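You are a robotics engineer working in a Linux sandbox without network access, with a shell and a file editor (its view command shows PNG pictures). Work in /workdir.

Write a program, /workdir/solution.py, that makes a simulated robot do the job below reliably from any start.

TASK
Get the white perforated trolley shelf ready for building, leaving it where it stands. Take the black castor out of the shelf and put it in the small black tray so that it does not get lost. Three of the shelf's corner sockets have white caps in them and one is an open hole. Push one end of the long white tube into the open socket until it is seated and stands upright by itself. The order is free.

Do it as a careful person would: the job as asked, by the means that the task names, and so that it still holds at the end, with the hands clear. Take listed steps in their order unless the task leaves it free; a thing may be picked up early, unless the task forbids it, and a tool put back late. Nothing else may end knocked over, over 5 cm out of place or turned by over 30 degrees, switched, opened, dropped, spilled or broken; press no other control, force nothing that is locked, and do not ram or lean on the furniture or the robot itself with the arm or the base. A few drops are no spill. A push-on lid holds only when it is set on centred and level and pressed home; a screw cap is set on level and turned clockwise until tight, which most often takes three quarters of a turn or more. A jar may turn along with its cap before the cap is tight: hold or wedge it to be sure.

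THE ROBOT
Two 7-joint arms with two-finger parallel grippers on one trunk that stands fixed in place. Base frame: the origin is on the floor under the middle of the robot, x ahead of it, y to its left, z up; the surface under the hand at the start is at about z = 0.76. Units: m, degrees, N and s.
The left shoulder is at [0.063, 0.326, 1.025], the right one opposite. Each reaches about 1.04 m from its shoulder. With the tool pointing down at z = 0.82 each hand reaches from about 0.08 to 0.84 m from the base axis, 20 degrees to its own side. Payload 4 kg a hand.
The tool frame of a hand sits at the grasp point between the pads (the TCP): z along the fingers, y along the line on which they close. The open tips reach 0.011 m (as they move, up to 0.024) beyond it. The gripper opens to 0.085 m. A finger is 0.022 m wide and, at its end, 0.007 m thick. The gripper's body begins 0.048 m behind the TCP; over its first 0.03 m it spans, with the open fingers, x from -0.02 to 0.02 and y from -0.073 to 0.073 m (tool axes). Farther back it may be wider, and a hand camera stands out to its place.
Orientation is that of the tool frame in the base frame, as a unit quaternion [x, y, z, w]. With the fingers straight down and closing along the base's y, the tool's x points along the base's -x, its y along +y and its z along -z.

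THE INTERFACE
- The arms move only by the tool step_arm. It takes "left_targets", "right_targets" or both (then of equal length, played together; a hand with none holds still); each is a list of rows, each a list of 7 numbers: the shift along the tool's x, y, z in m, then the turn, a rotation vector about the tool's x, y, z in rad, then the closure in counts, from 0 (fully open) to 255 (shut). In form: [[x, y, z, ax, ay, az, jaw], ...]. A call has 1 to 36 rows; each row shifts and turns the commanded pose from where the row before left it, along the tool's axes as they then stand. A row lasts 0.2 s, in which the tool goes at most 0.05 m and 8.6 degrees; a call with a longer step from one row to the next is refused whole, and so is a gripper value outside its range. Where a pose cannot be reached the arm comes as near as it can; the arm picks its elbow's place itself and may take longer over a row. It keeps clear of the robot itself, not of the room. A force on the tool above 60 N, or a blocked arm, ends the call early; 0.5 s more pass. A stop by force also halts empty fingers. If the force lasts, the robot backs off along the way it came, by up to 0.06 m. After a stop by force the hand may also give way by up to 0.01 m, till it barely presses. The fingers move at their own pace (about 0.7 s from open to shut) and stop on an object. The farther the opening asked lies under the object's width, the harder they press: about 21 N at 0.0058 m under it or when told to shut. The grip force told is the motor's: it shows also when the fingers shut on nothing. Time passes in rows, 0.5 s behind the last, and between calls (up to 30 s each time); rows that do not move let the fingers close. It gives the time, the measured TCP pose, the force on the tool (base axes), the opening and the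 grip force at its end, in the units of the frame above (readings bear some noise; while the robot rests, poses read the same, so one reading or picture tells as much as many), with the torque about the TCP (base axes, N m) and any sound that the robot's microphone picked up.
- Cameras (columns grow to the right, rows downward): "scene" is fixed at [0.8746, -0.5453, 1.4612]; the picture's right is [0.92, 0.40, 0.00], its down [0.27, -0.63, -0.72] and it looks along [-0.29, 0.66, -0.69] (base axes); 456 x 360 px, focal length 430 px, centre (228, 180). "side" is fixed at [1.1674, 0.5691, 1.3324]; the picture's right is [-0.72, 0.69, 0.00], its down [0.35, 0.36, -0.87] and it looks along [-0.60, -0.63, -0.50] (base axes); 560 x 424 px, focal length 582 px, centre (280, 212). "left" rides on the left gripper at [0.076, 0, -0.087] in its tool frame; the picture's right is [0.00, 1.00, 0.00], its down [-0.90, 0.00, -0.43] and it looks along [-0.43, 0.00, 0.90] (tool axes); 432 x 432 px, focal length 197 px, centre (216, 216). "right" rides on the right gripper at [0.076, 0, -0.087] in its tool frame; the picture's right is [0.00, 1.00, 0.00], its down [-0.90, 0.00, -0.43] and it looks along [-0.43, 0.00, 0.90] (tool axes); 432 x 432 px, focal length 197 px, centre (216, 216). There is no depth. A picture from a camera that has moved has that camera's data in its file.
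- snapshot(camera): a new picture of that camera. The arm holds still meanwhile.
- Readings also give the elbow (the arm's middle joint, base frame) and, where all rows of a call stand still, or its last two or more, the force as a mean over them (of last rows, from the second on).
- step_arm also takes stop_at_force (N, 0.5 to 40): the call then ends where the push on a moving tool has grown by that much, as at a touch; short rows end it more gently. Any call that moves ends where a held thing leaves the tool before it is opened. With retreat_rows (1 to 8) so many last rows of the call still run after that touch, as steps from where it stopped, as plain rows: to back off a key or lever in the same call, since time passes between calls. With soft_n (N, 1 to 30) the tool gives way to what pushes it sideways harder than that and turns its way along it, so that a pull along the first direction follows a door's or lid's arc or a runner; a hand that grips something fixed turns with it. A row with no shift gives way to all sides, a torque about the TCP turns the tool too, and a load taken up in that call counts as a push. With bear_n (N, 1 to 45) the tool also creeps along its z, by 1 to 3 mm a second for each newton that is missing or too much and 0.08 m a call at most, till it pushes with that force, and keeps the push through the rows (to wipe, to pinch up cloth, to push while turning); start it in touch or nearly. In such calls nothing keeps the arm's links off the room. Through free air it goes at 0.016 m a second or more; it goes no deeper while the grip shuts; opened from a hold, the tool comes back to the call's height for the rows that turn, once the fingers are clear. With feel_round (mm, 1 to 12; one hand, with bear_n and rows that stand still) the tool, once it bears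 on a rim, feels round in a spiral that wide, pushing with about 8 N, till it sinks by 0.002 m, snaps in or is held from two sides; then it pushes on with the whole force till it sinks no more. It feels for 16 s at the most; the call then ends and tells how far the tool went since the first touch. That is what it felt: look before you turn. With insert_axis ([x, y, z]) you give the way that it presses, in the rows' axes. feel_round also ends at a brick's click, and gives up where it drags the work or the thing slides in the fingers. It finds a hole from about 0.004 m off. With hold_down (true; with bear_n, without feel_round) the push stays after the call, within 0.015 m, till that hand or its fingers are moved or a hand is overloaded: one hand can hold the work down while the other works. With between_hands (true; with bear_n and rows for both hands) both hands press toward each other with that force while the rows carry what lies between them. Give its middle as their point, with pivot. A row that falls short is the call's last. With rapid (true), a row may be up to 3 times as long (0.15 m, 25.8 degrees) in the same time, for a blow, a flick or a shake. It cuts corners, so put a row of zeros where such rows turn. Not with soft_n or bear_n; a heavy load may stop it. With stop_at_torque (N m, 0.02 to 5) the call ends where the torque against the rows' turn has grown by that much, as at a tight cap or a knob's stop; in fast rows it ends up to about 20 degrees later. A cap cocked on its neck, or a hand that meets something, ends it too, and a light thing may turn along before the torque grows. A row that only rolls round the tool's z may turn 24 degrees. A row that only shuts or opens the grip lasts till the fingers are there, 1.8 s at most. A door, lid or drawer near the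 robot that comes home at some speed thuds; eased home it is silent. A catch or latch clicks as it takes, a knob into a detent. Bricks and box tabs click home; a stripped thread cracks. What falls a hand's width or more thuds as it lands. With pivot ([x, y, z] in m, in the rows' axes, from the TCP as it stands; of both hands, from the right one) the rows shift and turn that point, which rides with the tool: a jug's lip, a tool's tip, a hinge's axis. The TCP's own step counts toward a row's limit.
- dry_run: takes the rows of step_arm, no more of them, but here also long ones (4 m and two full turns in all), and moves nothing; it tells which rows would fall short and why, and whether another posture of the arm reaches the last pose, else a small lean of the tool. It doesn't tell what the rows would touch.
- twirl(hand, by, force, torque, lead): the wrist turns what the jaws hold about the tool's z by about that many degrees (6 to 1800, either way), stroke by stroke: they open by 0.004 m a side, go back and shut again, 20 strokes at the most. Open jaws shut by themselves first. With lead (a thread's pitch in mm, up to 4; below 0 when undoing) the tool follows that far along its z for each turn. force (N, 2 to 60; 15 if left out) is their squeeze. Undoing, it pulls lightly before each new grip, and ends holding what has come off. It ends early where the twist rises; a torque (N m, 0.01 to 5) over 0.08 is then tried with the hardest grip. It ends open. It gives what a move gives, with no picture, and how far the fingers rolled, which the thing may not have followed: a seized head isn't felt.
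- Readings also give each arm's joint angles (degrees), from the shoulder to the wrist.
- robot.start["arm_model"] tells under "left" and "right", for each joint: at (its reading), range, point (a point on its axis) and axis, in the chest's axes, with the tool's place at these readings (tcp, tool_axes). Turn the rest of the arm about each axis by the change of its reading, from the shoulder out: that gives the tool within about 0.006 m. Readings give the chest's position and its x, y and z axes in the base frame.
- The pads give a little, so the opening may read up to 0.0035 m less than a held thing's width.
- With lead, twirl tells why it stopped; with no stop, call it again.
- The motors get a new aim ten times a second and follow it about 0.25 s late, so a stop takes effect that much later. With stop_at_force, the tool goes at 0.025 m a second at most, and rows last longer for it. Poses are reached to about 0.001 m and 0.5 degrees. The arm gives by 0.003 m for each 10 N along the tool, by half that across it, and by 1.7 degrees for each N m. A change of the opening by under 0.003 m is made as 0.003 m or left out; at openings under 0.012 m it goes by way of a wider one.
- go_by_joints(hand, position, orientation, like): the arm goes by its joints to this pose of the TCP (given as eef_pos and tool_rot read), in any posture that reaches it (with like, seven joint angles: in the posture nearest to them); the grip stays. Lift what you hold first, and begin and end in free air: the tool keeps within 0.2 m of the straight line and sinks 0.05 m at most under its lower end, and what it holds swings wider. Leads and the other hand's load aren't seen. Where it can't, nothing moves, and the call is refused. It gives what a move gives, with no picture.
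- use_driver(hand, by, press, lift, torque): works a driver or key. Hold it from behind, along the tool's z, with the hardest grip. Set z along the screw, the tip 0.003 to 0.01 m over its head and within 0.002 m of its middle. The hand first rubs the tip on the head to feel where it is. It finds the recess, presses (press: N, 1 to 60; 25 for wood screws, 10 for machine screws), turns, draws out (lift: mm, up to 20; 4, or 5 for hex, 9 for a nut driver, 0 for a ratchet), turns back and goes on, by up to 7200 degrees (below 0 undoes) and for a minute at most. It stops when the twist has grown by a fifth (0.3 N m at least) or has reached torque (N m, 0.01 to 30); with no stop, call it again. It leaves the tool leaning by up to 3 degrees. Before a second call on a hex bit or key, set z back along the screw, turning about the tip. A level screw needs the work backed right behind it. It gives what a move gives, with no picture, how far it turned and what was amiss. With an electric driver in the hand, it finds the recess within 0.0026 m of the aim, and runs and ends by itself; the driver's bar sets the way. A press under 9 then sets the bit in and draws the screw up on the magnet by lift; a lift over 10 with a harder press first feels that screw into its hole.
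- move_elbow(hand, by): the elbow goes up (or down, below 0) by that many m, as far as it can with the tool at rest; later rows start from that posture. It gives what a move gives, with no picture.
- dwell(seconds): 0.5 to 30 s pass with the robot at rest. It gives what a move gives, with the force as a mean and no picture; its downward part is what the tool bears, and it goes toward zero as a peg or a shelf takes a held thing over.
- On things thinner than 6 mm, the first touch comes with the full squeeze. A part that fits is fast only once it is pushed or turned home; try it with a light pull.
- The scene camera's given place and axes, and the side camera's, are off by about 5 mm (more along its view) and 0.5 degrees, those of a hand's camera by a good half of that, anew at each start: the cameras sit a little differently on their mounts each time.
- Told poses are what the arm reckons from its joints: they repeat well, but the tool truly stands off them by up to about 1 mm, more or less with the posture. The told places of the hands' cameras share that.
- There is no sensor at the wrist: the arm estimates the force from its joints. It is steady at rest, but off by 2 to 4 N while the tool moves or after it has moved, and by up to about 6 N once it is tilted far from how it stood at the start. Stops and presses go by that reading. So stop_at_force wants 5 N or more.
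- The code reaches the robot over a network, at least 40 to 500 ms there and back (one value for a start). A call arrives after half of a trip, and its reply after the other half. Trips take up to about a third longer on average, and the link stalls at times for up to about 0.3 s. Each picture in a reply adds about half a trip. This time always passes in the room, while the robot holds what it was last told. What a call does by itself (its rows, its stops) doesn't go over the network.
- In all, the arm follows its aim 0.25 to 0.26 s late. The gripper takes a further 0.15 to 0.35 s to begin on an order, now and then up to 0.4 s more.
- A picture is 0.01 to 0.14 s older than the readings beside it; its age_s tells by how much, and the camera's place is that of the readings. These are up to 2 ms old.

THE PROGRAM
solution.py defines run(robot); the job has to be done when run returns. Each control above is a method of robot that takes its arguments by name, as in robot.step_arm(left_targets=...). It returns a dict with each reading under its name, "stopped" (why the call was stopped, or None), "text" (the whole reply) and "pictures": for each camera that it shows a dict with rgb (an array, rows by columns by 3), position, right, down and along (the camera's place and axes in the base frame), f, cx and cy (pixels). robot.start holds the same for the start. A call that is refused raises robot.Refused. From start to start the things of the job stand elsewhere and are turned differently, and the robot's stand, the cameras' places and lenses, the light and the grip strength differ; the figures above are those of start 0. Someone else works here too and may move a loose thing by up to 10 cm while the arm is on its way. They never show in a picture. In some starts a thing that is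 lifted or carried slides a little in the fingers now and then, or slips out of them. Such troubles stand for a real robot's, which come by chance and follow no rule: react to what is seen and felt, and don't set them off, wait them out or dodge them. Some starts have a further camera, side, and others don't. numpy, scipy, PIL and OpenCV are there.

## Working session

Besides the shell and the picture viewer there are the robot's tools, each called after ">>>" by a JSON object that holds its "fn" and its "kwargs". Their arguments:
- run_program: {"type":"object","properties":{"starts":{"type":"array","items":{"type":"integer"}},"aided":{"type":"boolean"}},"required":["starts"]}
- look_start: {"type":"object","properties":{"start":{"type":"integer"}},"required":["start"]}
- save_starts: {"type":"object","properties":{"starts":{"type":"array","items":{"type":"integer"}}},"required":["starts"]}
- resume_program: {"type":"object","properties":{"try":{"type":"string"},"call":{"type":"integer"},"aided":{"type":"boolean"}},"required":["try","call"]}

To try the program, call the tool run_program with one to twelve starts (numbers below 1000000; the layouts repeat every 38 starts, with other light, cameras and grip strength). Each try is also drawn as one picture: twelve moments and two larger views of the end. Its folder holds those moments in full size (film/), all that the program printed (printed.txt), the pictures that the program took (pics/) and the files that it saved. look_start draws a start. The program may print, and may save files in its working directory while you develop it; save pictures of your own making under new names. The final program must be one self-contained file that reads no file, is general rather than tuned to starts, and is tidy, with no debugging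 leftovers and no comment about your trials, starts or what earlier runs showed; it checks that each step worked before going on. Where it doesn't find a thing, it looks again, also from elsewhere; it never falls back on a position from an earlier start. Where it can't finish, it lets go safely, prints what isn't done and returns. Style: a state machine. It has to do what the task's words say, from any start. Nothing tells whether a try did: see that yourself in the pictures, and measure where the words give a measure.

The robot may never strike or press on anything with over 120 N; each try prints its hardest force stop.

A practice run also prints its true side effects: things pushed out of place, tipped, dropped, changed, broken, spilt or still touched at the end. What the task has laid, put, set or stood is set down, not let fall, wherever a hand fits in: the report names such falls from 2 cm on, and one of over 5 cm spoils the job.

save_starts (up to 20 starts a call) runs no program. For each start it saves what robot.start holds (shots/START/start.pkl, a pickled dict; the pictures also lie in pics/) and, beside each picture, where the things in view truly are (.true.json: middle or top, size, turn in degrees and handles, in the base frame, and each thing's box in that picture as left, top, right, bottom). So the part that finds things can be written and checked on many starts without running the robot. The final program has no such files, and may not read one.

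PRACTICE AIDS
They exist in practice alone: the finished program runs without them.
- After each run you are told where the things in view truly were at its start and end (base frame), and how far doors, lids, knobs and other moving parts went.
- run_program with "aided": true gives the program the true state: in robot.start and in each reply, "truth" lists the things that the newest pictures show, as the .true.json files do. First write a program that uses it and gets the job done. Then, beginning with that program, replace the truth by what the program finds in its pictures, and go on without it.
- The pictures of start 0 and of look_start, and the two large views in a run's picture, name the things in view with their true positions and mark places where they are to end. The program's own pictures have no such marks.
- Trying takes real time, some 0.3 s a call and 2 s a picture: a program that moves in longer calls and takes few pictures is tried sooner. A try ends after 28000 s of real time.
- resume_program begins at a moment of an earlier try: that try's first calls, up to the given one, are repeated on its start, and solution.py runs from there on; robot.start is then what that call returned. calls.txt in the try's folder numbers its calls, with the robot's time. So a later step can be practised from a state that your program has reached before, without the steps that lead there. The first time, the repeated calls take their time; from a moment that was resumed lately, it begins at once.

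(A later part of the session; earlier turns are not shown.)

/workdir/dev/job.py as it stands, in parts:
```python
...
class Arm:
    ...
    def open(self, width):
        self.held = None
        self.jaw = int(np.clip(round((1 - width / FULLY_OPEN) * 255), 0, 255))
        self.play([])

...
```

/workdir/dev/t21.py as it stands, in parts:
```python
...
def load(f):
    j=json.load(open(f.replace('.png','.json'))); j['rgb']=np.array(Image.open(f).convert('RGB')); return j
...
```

>>> {"fn": "run_program", "kwargs": {"starts": [3041,4377,6112,7259,8820,12346,31415,64007,250013,410777,620044,880321]}}

```text
start 3041: the program ran to its end; ended at 160 s after 76 calls; force stops 0; side effects: none; picture: runs/026_start3041/film.png
truly, at the start (base frame, m): castor middle [0.67, -0.204, 0.77], turned -90.0 degrees; make-up tray middle [0.884, -0.186, 0.772], turned -48.0 degrees; plastic tube middle [0.67, 0.07, 0.766], turned 89.0 degrees; single tray near right corner socket top [0.59, -0.03, 0.778], turned -90.0 degrees; end cap middle [0.591, -0.31, 0.786], turned -90.0 degrees; first castor swivel middle [0.67, -0.182, 0.777], turned to 0.0 degrees (shut 0.0, open 360.0); first castor wheel middle [0.67, -0.176, 0.779], turned to -94.9 degrees (shut 0.0, open 360.0); end cap middle [0.749, -0.03, 0.786], turned -90.0 degrees; shelf tray middle [0.67, -0.17, 0.777], turned -90.0 degrees; end cap middle [0.749, -0.31, 0.786], turned -90.0 degrees
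truly, at the end (base frame, m): 
truly, parts that move: first castor swivel turns from 0 (shut) to 360 (open) degrees: 0 at the start, 0 to 0.8 on the way, 0.5 at the end; first castor wheel turns from 0 (shut) to 360 (open) degrees: -94.9 at the start, -246.5 to -94.7 on the way, -244.6 at the end
The castor is in the tray.
The tube stands in the socket.

start 4377: the program ran to its end; ended at 177 s after 78 calls; force stops 0; side effects: none; picture: runs/026_start4377/film.png
truly, at the start (base frame, m): castor middle [0.67, -0.154, 0.77], turned -90.0 degrees; make-up tray middle [0.889, -0.053, 0.772], turned 72.0 degrees; plastic tube middle [0.67, 0.12, 0.766], turned 89.0 degrees; single tray near right corner socket top [0.591, 0.02, 0.778], turned -90.0 degrees; first castor wheel middle [0.67, -0.126, 0.779], turned to -94.9 degrees (shut 0.0, open 360.0); first castor swivel middle [0.67, -0.132, 0.777], turned to 0.0 degrees (shut 0.0, open 360.0); end cap middle [0.749, 0.02, 0.786], turned -90.0 degrees; shelf tray middle [0.67, -0.12, 0.777], turned -90.0 degrees; end cap middle [0.749, -0.26, 0.786], turned -90.0 degrees
truly, at the end (base frame, m): castor middle [0.907, -0.046, 0.773], turned 17.0 degrees; make-up tray middle [0.889, -0.053, 0.772], turned 72.0 degrees; plastic tube middle [0.59, 0.02, 0.901], turned -50.0 degrees; single tray near right corner socket top [0.59, 0.02, 0.778], turned -90.0 degrees; shelf tray middle [0.67, -0.12, 0.777], turned -90.0 degrees; end cap middle [0.59, -0.261, 0.786], turned -83.0 degrees; end cap middle [0.75, 0.02, 0.786], turned -83.0 degrees; end cap middle [0.749, -0.261, 0.786], turned -83.0 degrees; first castor wheel middle [0.88, -0.055, 0.78], turned to -244.0 degrees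 (shut 0.0, open 360.0); first castor swivel middle [0.886, -0.053, 0.779], turned to -0.6 degrees (shut 0.0, open 360.0)
truly, parts that move: first castor wheel turns from 0 (shut) to 360 (open) degrees: -94.9 at the start, -244 to -93.9 on the way, -244 at the end; first castor swivel turns from 0 (shut) to 360 (open) degrees: 0 at the start, -0.9 to 0 on the way, -0.6 at the end
The castor is in the tray.
The tube stands in the socket.

start 6112: the program ran to its end; ended at 163 s after 82 calls; force stops 0; side effects: none; picture: runs/026_start6112/film.png
truly, at the start (base frame, m): castor middle [0.62, -0.104, 0.77], turned -90.0 degrees; make-up tray middle [0.78, 0.03, 0.772], turned 164.0 degrees; plastic tube middle [0.62, 0.17, 0.766], turned 89.0 degrees; single tray near right corner socket top [0.541, 0.07, 0.778], turned -90.0 degrees; end cap middle [0.541, -0.21, 0.786], turned -90.0 degrees; end cap middle [0.699, 0.07, 0.786], turned -90.0 degrees; first castor wheel middle [0.62, -0.076, 0.779], turned to -94.9 degrees (shut 0.0, open 360.0); first castor swivel middle [0.62, -0.082, 0.777], turned to 0.0 degrees (shut 0.0, open 360.0); shelf tray middle [0.62, -0.07, 0.777], turned -90.0 degrees; end cap middle [0.699, -0.21, 0.786], turned -90.0 degrees
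truly, at the end (base frame, m): castor middle [0.763, 0.033, 0.773], turned 156.0 degrees; make-up tray middle [0.78, 0.03, 0.772], turned 164.0 degrees; plastic tube middle [0.54, 0.07, 0.901], turned -48.0 degrees; single tray near right corner socket top [0.54, 0.07, 0.778], turned -90.0 degrees; shelf tray middle [0.619, -0.07, 0.777], turned -90.0 degrees; end cap middle [0.699, 0.071, 0.786], turned -83.0 degrees; end cap middle [0.54, -0.21, 0.786], turned -83.0 degrees; end cap middle [0.699, -0.21, 0.786], turned -97.0 degrees; first castor swivel middle [0.783, 0.024, 0.779], turned to -0.4 degrees (shut 0.0, open 360.0); first castor wheel middle [0.789, 0.022, 0.78], turned to -244.4 degrees (shut 0.0, open 360.0)
truly, parts that move: first castor wheel turns from 0 (shut) to 360 (open) degrees: -94.9 at the start, -245.5 to -94.2 on the way, -244.4 at the end; first castor swivel turns from 0 (shut) to 360 (open) degrees: 0 at the start, -0.7 to 0 on the way, -0.4 at the end
The castor is in the tray.
The tube stands in the socket.

start 7259: the program ran to its end; ended at 175 s after 79 calls; force stops 0; side effects: none; picture: runs/026_start7259/film.png
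truly, at the start (base frame, m): castor middle [0.67, -0.204, 0.77], turned -90.0 degrees; make-up tray middle [0.884, -0.186, 0.772], turned -48.0 degrees; plastic tube middle [0.67, 0.07, 0.766], turned 89.0 degrees; single tray near right corner socket top [0.59, -0.03, 0.778], turned -90.0 degrees; end cap middle [0.591, -0.31, 0.786], turned -90.0 degrees; first castor wheel middle [0.67, -0.176, 0.779], turned to -94.9 degrees (shut 0.0, open 360.0); first castor swivel middle [0.67, -0.182, 0.777], turned to 0.0 degrees (shut 0.0, open 360.0); shelf tray middle [0.67, -0.17, 0.777], turned -90.0 degrees; end cap middle [0.749, -0.31, 0.786], turned -90.0 degrees; end cap middle [0.749, -0.03, 0.786], turned -90.0 degrees
truly, at the end (base frame, m): castor middle [0.903, -0.183, 0.773], turned 9.0 degrees; make-up tray middle [0.884, -0.186, 0.772], turned -48.0 degrees; plastic tube middle [0.59, -0.03, 0.901], turned 49.0 degrees; single tray near right corner socket top [0.59, -0.03, 0.778], turned -90.0 degrees; end cap middle [0.59, -0.311, 0.786], turned -83.0 degrees; shelf tray middle [0.67, -0.17, 0.777], turned -90.0 degrees; end cap middle [0.749, -0.03, 0.786], turned -83.0 degrees; end cap middle [0.749, -0.31, 0.786], turned -83.0 degrees; first castor wheel middle [0.875, -0.188, 0.78], turned to -242.1 degrees (shut 0.0, open 360.0); first castor swivel middle [0.881, -0.187, 0.779], turned to -0.5 degrees (shut 0.0, open 360.0)
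truly, parts that move: first castor wheel turns from 0 (shut) to 360 (open) degrees: -94.9 at the start, -242.6 to -93.5 on the way, -242.1 at the end; first castor swivel turns from 0 (shut) to 360 (open) degrees: 0 at the start, -1.5 to 0 on the way, -0.5 at the end
The castor is in the tray.
The tube stands in the socket.

start 8820: the program ran to its end; ended at 174 s after 76 calls; force stops 0; side effects: none; picture: runs/026_start8820/film.png
truly, at the start (base frame, m): castor middle [0.72, -0.104, 0.77], turned -90.0 degrees; make-up tray middle [0.883, -0.097, 0.772], turned -68.0 degrees; plastic tube middle [0.72, 0.17, 0.766], turned 89.0 degrees; single tray near right corner socket top [0.641, 0.07, 0.778], turned -90.0 degrees; end cap middle [0.641, -0.21, 0.786], turned -90.0 degrees; first castor swivel middle [0.72, -0.082, 0.777], turned to 0.0 degrees (shut 0.0, open 360.0); first castor wheel middle [0.72, -0.076, 0.779], turned to -94.9 degrees (shut 0.0, open 360.0); end cap middle [0.799, 0.07, 0.786], turned -90.0 degrees; shelf tray middle [0.72, -0.07, 0.777], turned -90.0 degrees; end cap middle [0.799, -0.21, 0.786], turned -90.0 degrees
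truly, at the end (base frame, m): 
truly, parts that move: first castor swivel turns from 0 (shut) to 360 (open) degrees: 0 at the start, 0 to 1.4 on the way, 1.4 at the end; first castor wheel turns from 0 (shut) to 360 (open) degrees: -94.9 at the start, -243.3 to -92.8 on the way, -242.6 at the end
The castor is in the tray.
The tube stands in the socket.

start 12346: the program ran to its end; ended at 185 s after 76 calls; force stops 0; side effects: none; picture: runs/026_start12346/film.png
truly, at the start (base frame, m): castor middle [0.62, -0.204, 0.77], turned -90.0 degrees; make-up tray middle [0.839, 0.064, 0.772], turned 52.0 degrees; plastic tube middle [0.62, 0.07, 0.766], turned 89.0 degrees; single tray near right corner socket top [0.54, -0.03, 0.778], turned -90.0 degrees; end cap middle [0.541, -0.31, 0.786], turned -90.0 degrees; first castor wheel middle [0.62, -0.176, 0.779], turned to -94.9 degrees (shut 0.0, open 360.0); first castor swivel middle [0.62, -0.182, 0.777], turned to 0.0 degrees (shut 0.0, open 360.0); shelf tray middle [0.62, -0.17, 0.777], turned -90.0 degrees; end cap middle [0.699, -0.31, 0.786], turned -90.0 degrees; end cap middle [0.699, -0.03, 0.786], turned -90.0 degrees
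truly, at the end (base frame, m): castor middle [0.825, 0.068, 0.773], turned 162.0 degrees; make-up tray middle [0.839, 0.064, 0.772], turned 52.0 degrees; plastic tube middle [0.54, -0.03, 0.901], turned 52.0 degrees; single tray near right corner socket top [0.54, -0.03, 0.778], turned -90.0 degrees; shelf tray middle [0.62, -0.17, 0.777], turned -90.0 degrees; end cap middle [0.7, -0.03, 0.786], turned -83.0 degrees; end cap middle [0.54, -0.311, 0.786], turned -83.0 degrees; end cap middle [0.7, -0.311, 0.786], turned -97.0 degrees; first castor swivel middle [0.846, 0.061, 0.779], turned to 0.5 degrees (shut 0.0, open 360.0); first castor wheel middle [0.852, 0.059, 0.78], turned to -244.1 degrees (shut 0.0, open 360.0)
truly, parts that move: first castor wheel turns from 0 (shut) to 360 (open) degrees: -94.9 at the start, -244.9 to -94 on the way, -244.1 at the end; first castor swivel turns from 0 (shut) to 360 (open) degrees: 0 at the start, -0.1 to 0.5 on the way, 0.5 at the end
The castor is in the tray.
The tube stands in the socket.

start 31415: the program ran to its end; ended at 169 s after 76 calls; force stops 0; side effects: none; picture: runs/026_start31415/film.png
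truly, at the start (base frame, m): castor middle [0.67, -0.154, 0.77], turned -90.0 degrees; make-up tray middle [0.844, -0.131, 0.772], turned -69.0 degrees; plastic tube middle [0.67, 0.12, 0.766], turned 89.0 degrees; single tray near right corner socket top [0.591, 0.02, 0.778], turned -90.0 degrees; end cap middle [0.591, -0.26, 0.786], turned -90.0 degrees; first castor swivel middle [0.67, -0.132, 0.777], turned to 0.0 degrees (shut 0.0, open 360.0); first castor wheel middle [0.67, -0.126, 0.779], turned to -94.9 degrees (shut 0.0, open 360.0); shelf tray middle [0.67, -0.12, 0.777], turned -90.0 degrees; end cap middle [0.749, 0.02, 0.786], turned -90.0 degrees; end cap middle [0.749, -0.26, 0.786], turned -90.0 degrees
truly, at the end (base frame, m): castor middle [0.86, -0.126, 0.773], turned 12.0 degrees; make-up tray middle [0.844, -0.131, 0.772], turned -69.0 degrees; plastic tube middle [0.589, 0.019, 0.901], turned -51.0 degrees; single tray near right corner socket top [0.589, 0.019, 0.778], turned -90.0 degrees; shelf tray middle [0.669, -0.12, 0.777], turned -90.0 degrees; end cap middle [0.59, -0.261, 0.786], turned -83.0 degrees; end cap middle [0.748, 0.02, 0.786], turned -83.0 degrees; end cap middle [0.75, -0.26, 0.786], turned -96.0 degrees; first castor wheel middle [0.832, -0.133, 0.78], turned to -242.1 degrees (shut 0.0, open 360.0); first castor swivel middle [0.838, -0.131, 0.779], turned to -0.8 degrees (shut 0.0, open 360.0)
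truly, parts that move: first castor swivel turns from 0 (shut) to 360 (open) degrees: 0 at the start, -1.6 to 0 on the way, -0.8 at the end; first castor wheel turns from 0 (shut) to 360 (open) degrees: -94.9 at the start, -244.2 to -94.1 on the way, -242.1 at the end
The castor is in the tray.
The tube stands in the socket.

start 64007: the program ran to its end; ended at 166 s after 75 calls; force stops 0; side effects: none; picture: runs/026_start64007/film.png
truly, at the start (base frame, m): castor middle [0.67, -0.154, 0.77], turned -90.0 degrees; make-up tray middle [0.84, -0.33, 0.772], turned 2.0 degrees; plastic tube middle [0.67, 0.12, 0.766], turned 89.0 degrees; single tray near right corner socket top [0.591, 0.02, 0.778], turned -90.0 degrees; end cap middle [0.591, -0.26, 0.786], turned -90.0 degrees; end cap middle [0.749, 0.02, 0.786], turned -90.0 degrees; first castor swivel middle [0.67, -0.132, 0.777], turned to 0.0 degrees (shut 0.0, open 360.0); first castor wheel middle [0.67, -0.126, 0.779], turned to -94.9 degrees (shut 0.0, open 360.0); shelf tray middle [0.67, -0.12, 0.777], turned -90.0 degrees; end cap middle [0.749, -0.26, 0.786], turned -90.0 degrees
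truly, at the end (base frame, m): castor middle [0.859, -0.328, 0.773], turned 4.0 degrees; make-up tray middle [0.84, -0.33, 0.772], turned 2.0 degrees; plastic tube middle [0.59, 0.02, 0.901], turned -50.0 degrees; single tray near right corner socket top [0.59, 0.02, 0.778], turned -90.0 degrees; shelf tray middle [0.669, -0.12, 0.777], turned -90.0 degrees; end cap middle [0.59, -0.26, 0.786], turned -83.0 degrees; end cap middle [0.749, 0.02, 0.786], turned -83.0 degrees; end cap middle [0.749, -0.26, 0.786], turned -83.0 degrees
truly, parts that move: first castor swivel turns from 0 (shut) to 360 (open) degrees: 0 at the start, -0.4 to 1.7 on the way, 1.7 at the end; first castor wheel turns from 0 (shut) to 360 (open) degrees: -94.9 at the start, -244.8 to -94.9 on the way, -243.9 at the end
The castor is in the tray.
The tube stands in the socket.

start 250013: the program ran to its end; ended at 174 s after 79 calls; force stops 0; side effects: none; picture: runs/026_start250013/film.png
truly, at the start (base frame, m): castor middle [0.67, -0.104, 0.77], turned -90.0 degrees; make-up tray middle [0.87, 0.081, 0.772], turned 78.0 degrees; plastic tube middle [0.67, 0.17, 0.766], turned 89.0 degrees; single tray near right corner socket top [0.591, 0.07, 0.778], turned -90.0 degrees; end cap middle [0.591, -0.21, 0.786], turned -90.0 degrees; first castor swivel middle [0.67, -0.082, 0.777], turned to 0.0 degrees (shut 0.0, open 360.0); first castor wheel middle [0.67, -0.076, 0.779], turned to -94.9 degrees (shut 0.0, open 360.0); shelf tray middle [0.67, -0.07, 0.777], turned -90.0 degrees; end cap middle [0.749, -0.21, 0.786], turned -90.0 degrees; end cap middle [0.749, 0.07, 0.786], turned -90.0 degrees
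truly, at the end (base frame, m): castor middle [0.855, 0.084, 0.773], turned 163.0 degrees; make-up tray middle [0.87, 0.081, 0.772], turned 78.0 degrees; plastic tube middle [0.59, 0.07, 0.901], turned -46.0 degrees; single tray near right corner socket top [0.59, 0.07, 0.778], turned -90.0 degrees; shelf tray middle [0.67, -0.07, 0.777], turned -90.0 degrees; end cap middle [0.749, 0.07, 0.786], turned -83.0 degrees; end cap middle [0.59, -0.21, 0.786], turned -83.0 degrees; end cap middle [0.749, -0.21, 0.786], turned -96.0 degrees; first castor swivel middle [0.877, 0.077, 0.779], turned to -0.1 degrees (shut 0.0, open 360.0); first castor wheel middle [0.883, 0.075, 0.78], turned to -245.0 degrees (shut 0.0, open 360.0)
truly, parts that move: first castor swivel turns from 0 (shut) to 360 (open) degrees: 0 at the start, -0.9 to 0 on the way, -0.1 at the end; first castor wheel turns from 0 (shut) to 360 (open) degrees: -94.9 at the start, -246.8 to -94.3 on the way, -245 at the end
The castor is in the tray.
The tube stands in the socket.

start 410777: the program ran to its end; ended at 166 s after 74 calls; force stops 0; side effects: none; picture: runs/026_start410777/film.png
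truly, at the start (base frame, m): castor middle [0.62, -0.104, 0.77], turned -90.0 degrees; make-up tray middle [0.847, 0.114, 0.772], turned 64.0 degrees; plastic tube middle [0.62, 0.17, 0.766], turned 89.0 degrees; single tray near right corner socket top [0.541, 0.07, 0.778], turned -90.0 degrees; end cap middle [0.541, -0.21, 0.786], turned -90.0 degrees; first castor wheel middle [0.62, -0.076, 0.779], turned to -94.9 degrees (shut 0.0, open 360.0); first castor swivel middle [0.62, -0.082, 0.777], turned to 0.0 degrees (shut 0.0, open 360.0); shelf tray middle [0.62, -0.07, 0.777], turned -90.0 degrees; end cap middle [0.699, 0.07, 0.786], turned -90.0 degrees; end cap middle [0.699, -0.21, 0.786], turned -90.0 degrees
truly, at the end (base frame, m): castor middle [0.835, 0.116, 0.773], turned 163.0 degrees; make-up tray middle [0.847, 0.114, 0.772], turned 64.0 degrees; plastic tube middle [0.541, 0.07, 0.901], turned -48.0 degrees; single tray near right corner socket top [0.541, 0.07, 0.778], turned -90.0 degrees; shelf tray middle [0.62, -0.071, 0.777], turned -90.0 degrees; end cap middle [0.7, 0.07, 0.786], turned -83.0 degrees; end cap middle [0.54, -0.211, 0.786], turned -83.0 degrees; end cap middle [0.699, -0.211, 0.786], turned -84.0 degrees; first castor swivel middle [0.856, 0.11, 0.779], turned to -0.5 degrees (shut 0.0, open 360.0); first castor wheel middle [0.862, 0.108, 0.78], turned to -244.6 degrees (shut 0.0, open 360.0)
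truly, parts that move: first castor wheel turns from 0 (shut) to 360 (open) degrees: -94.9 at the start, -247.5 to -94.9 on the way, -244.6 at the end; first castor swivel turns from 0 (shut) to 360 (open) degrees: 0 at the start, -0.8 to 0 on the way, -0.5 at the end
The castor is in the tray.
The tube stands in the socket.

start 620044: the program ran to its end; ended at 153 s after 74 calls; force stops 0; side effects: none; picture: runs/026_start620044/film.png
truly, at the start (base frame, m): castor middle [0.72, -0.104, 0.77], turned -90.0 degrees; make-up tray middle [0.948, 0.088, 0.772], turned 109.0 degrees; plastic tube middle [0.72, 0.17, 0.766], turned 89.0 degrees; single tray near right corner socket top [0.641, 0.07, 0.778], turned -90.0 degrees; end cap middle [0.799, 0.07, 0.786], turned -90.0 degrees
truly, at the end (base frame, m): castor middle [0.936, 0.089, 0.773], turned 164.0 degrees; make-up tray middle [0.948, 0.088, 0.772], turned 109.0 degrees; plastic tube middle [0.641, 0.07, 0.901], turned -44.0 degrees; single tray near right corner socket top [0.641, 0.07, 0.778], turned -90.0 degrees; shelf tray middle [0.72, -0.07, 0.777], turned -90.0 degrees; end cap middle [0.8, 0.07, 0.786], turned -96.0 degrees; end cap middle [0.799, -0.21, 0.786], turned -97.0 degrees
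truly, parts that move: first castor swivel turns from 0 (shut) to 360 (open) degrees: 0 at the start, -0.6 to 0 on the way, -0.6 at the end; first castor wheel turns from 0 (shut) to 360 (open) degrees: -94.9 at the start, -247.9 to -94.6 on the way, -244.8 at the end
The castor is in the tray.
The tube stands in the socket.

start 880321: the program ran to its end; ended at 187 s after 77 calls; force stops 0; side effects: none; picture: runs/026_start880321/film.png
truly, at the start (base frame, m): castor middle [0.62, -0.104, 0.77], turned -90.0 degrees; make-up tray middle [0.783, -0.004, 0.772], turned 160.0 degrees; plastic tube middle [0.62, 0.17, 0.766], turned 89.0 degrees; single tray near right corner socket top [0.541, 0.07, 0.778], turned -90.0 degrees; end cap middle [0.541, -0.21, 0.786], turned -90.0 degrees; first castor wheel middle [0.62, -0.076, 0.779], turned to -94.9 degrees (shut 0.0, open 360.0); first castor swivel middle [0.62, -0.082, 0.777], turned to 0.0 degrees (shut 0.0, open 360.0); shelf tray middle [0.62, -0.07, 0.777], turned -90.0 degrees; end cap middle [0.699, -0.21, 0.786], turned -90.0 degrees; end cap middle [0.699, 0.07, 0.786], turned -90.0 degrees
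truly, at the end (base frame, m): castor middle [0.766, 0.002, 0.773], turned 155.0 degrees; make-up tray middle [0.783, -0.004, 0.772], turned 160.0 degrees; plastic tube middle [0.54, 0.071, 0.901], turned -48.0 degrees; single tray near right corner socket top [0.54, 0.071, 0.778], turned -90.0 degrees; shelf tray middle [0.62, -0.069, 0.777], turned -90.0 degrees; end cap middle [0.699, 0.071, 0.786], turned -83.0 degrees; end cap middle [0.54, -0.21, 0.786], turned -83.0 degrees; end cap middle [0.7, -0.209, 0.786], turned -96.0 degrees; first castor swivel middle [0.787, -0.007, 0.779], turned to 0.1 degrees (shut 0.0, open 360.0); first castor wheel middle [0.792, -0.01, 0.78], turned to -245.2 degrees (shut 0.0, open 360.0)
truly, parts that move: first castor wheel turns from 0 (shut) to 360 (open) degrees: -94.9 at the start, -252.2 to -94.4 on the way, -245.2 at the end; first castor swivel turns from 0 (shut) to 360 (open) degrees: 0 at the start, 0 to 0.2 on the way, 0.1 at the end
The castor is in the tray.
The tube stands in the socket.
```

View /workdir/runs/026_start3041/film.png

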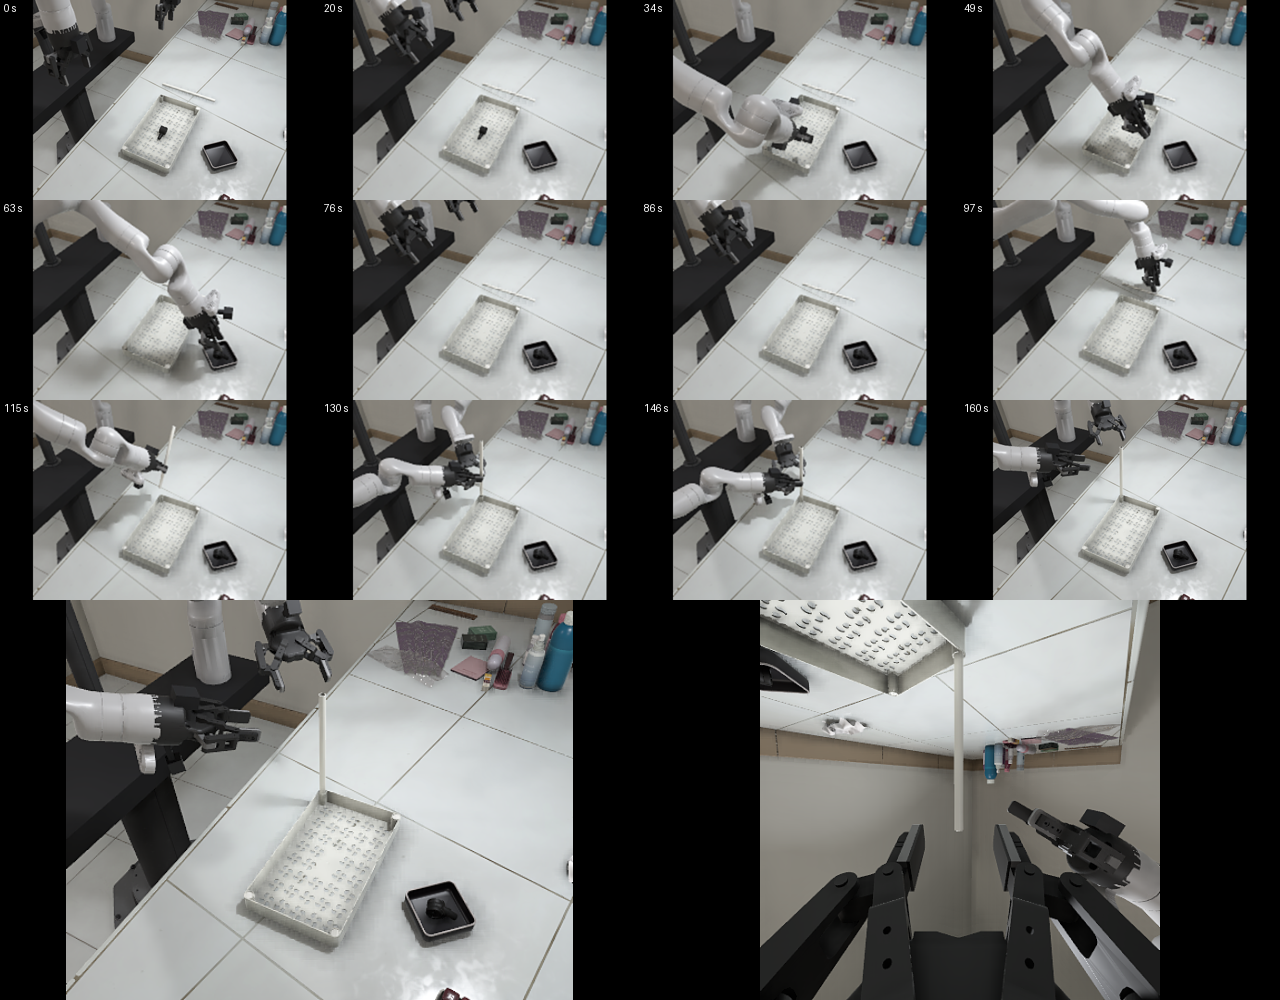

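View /workdir/runs/026_start8820/film.png

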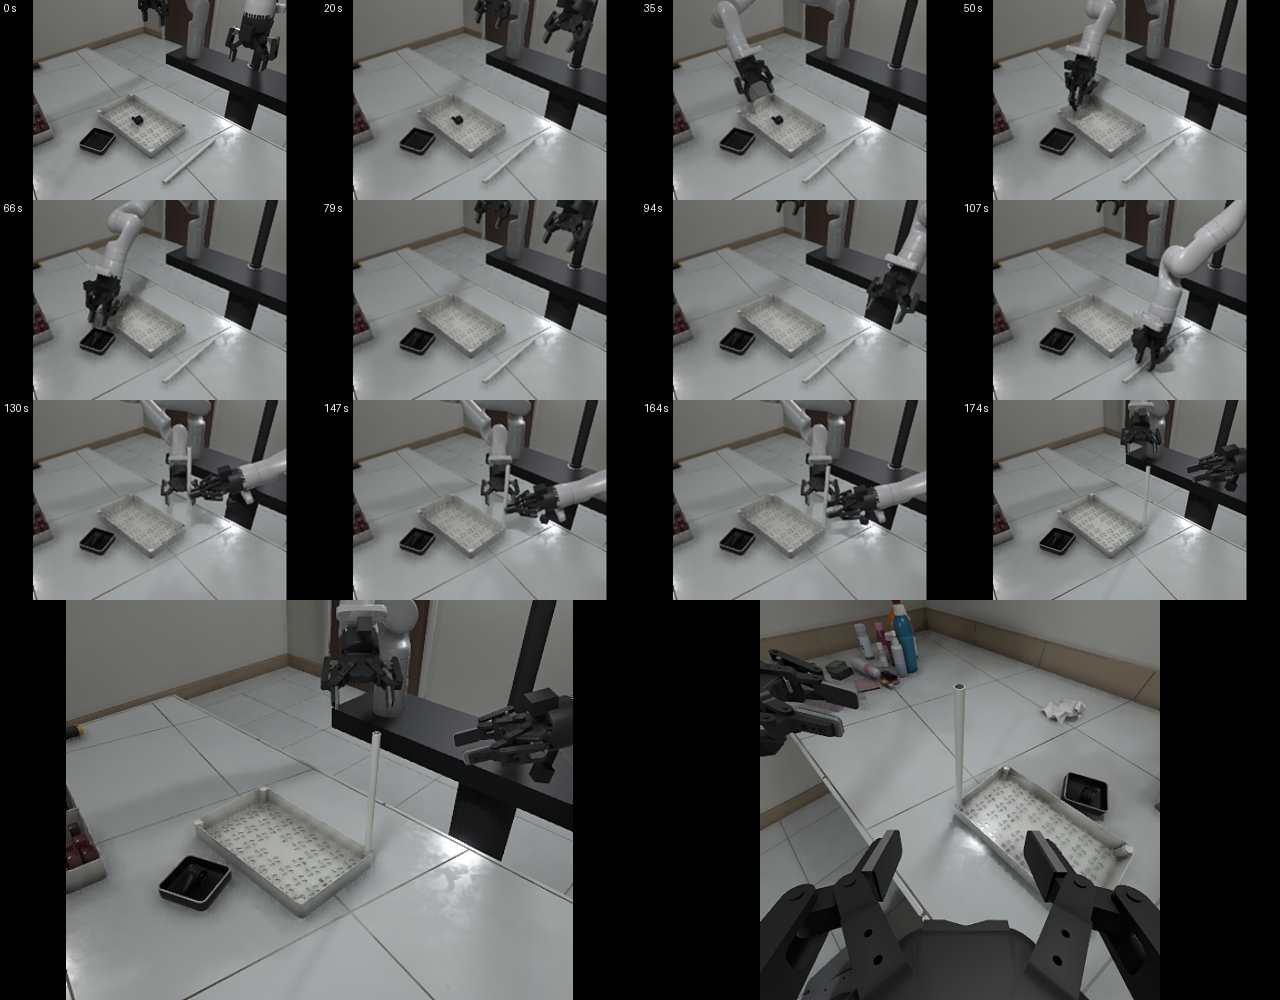

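```bash
cd /workdir; cmp solution.py runs/026_start3041/solution.py && echo same; cp dev/job.py dev/job_v5.bak; cp dev/vision.py dev/vision_v5.bak; grep -n -i -E "open\(['\"]|pickle|truth|debug|trial|start [0-9]|TODO" solution.py; wc -l solution.py; python - <<'E'
import json, numpy as np
# pixels read off the large scene views (507 x 400, placed at 66, 600)
for s,sock,top,foot in ((3041,(0.59,-0.03),(322.5,694),(323,795)),(8820,(0.641,0.07),(376.5,733),(367.5,851))):
    j=json.load(open(f'runs/026_start{s}/pics/000_scene.json')); o=np.array(j['position'])
    zs=[]
    for p in (top,foot):
        u,v=(p[0]-66)*0.9,(p[1]-600)*0.9
        r=np.array(j['along'])+np.array(j['right'])*(u-j['cx'])/j['f']+np.array(j['down'])*(v-j['cy'])/j['f']
        t=np.linalg.lstsq(np.column_stack([r,-np.array([0,0,1.])]),np.array([*sock,0])-o,rcond=None)[0]
        zs.append(t[1])
    print(s,'length above the rim %.3f (seated: 0.229, resting on the rim: 0.245)'%(zs[0]-zs[1]))
E
```

```text
same
1309 solution.py
3041 length above the rim 0.235 (seated: 0.229, resting on the rim: 0.245)
8820 length above the rim 0.227 (seated: 0.229, resting on the rim: 0.245)
```

```bash
cd /workdir; python - <<'E'
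import json, numpy as np
from PIL import Image
for s in (3041,7259):
    im=Image.open(f'runs/026_start{s}/film.png').convert('RGB')
    g=np.array(im).astype(float).mean(2)
    print(s)
W=Image.new('RGB',(1200,900),'white')
for i,s in enumerate((3041,7259)):
    im=Image.open(f'runs/026_start{s}/film.png').convert('RGB')
    W.paste(im.crop((920,625,1000,850)).resize((320,900),Image.LANCZOS),(i*330,0))
im=Image.open('runs/026_start3041/film.png').convert('RGB')
W.paste(im.crop((293,680,353,830)).resize((360,900),Image.LANCZOS),(700,0))
W.save('/tmp/a.png')
E
```

```text
3041
7259
```

View /tmp/a.png

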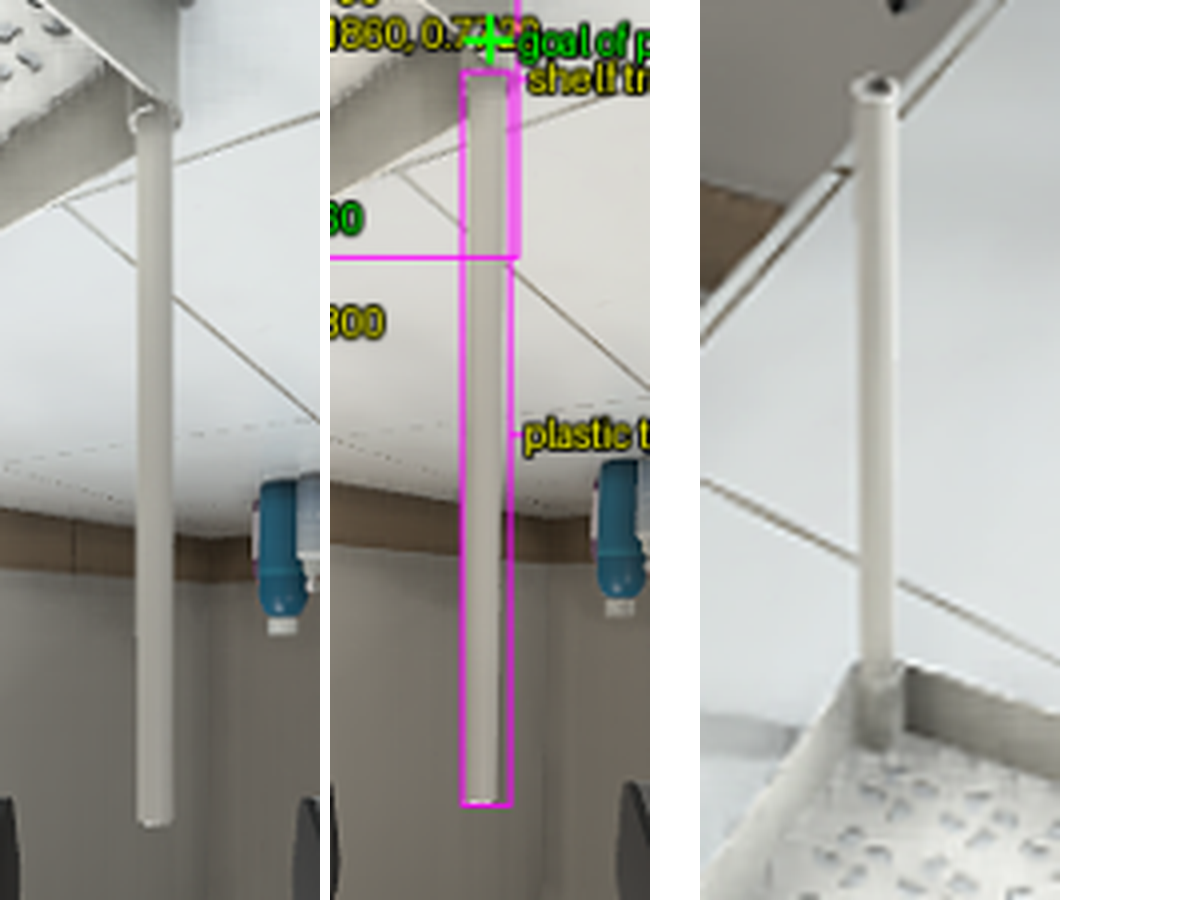

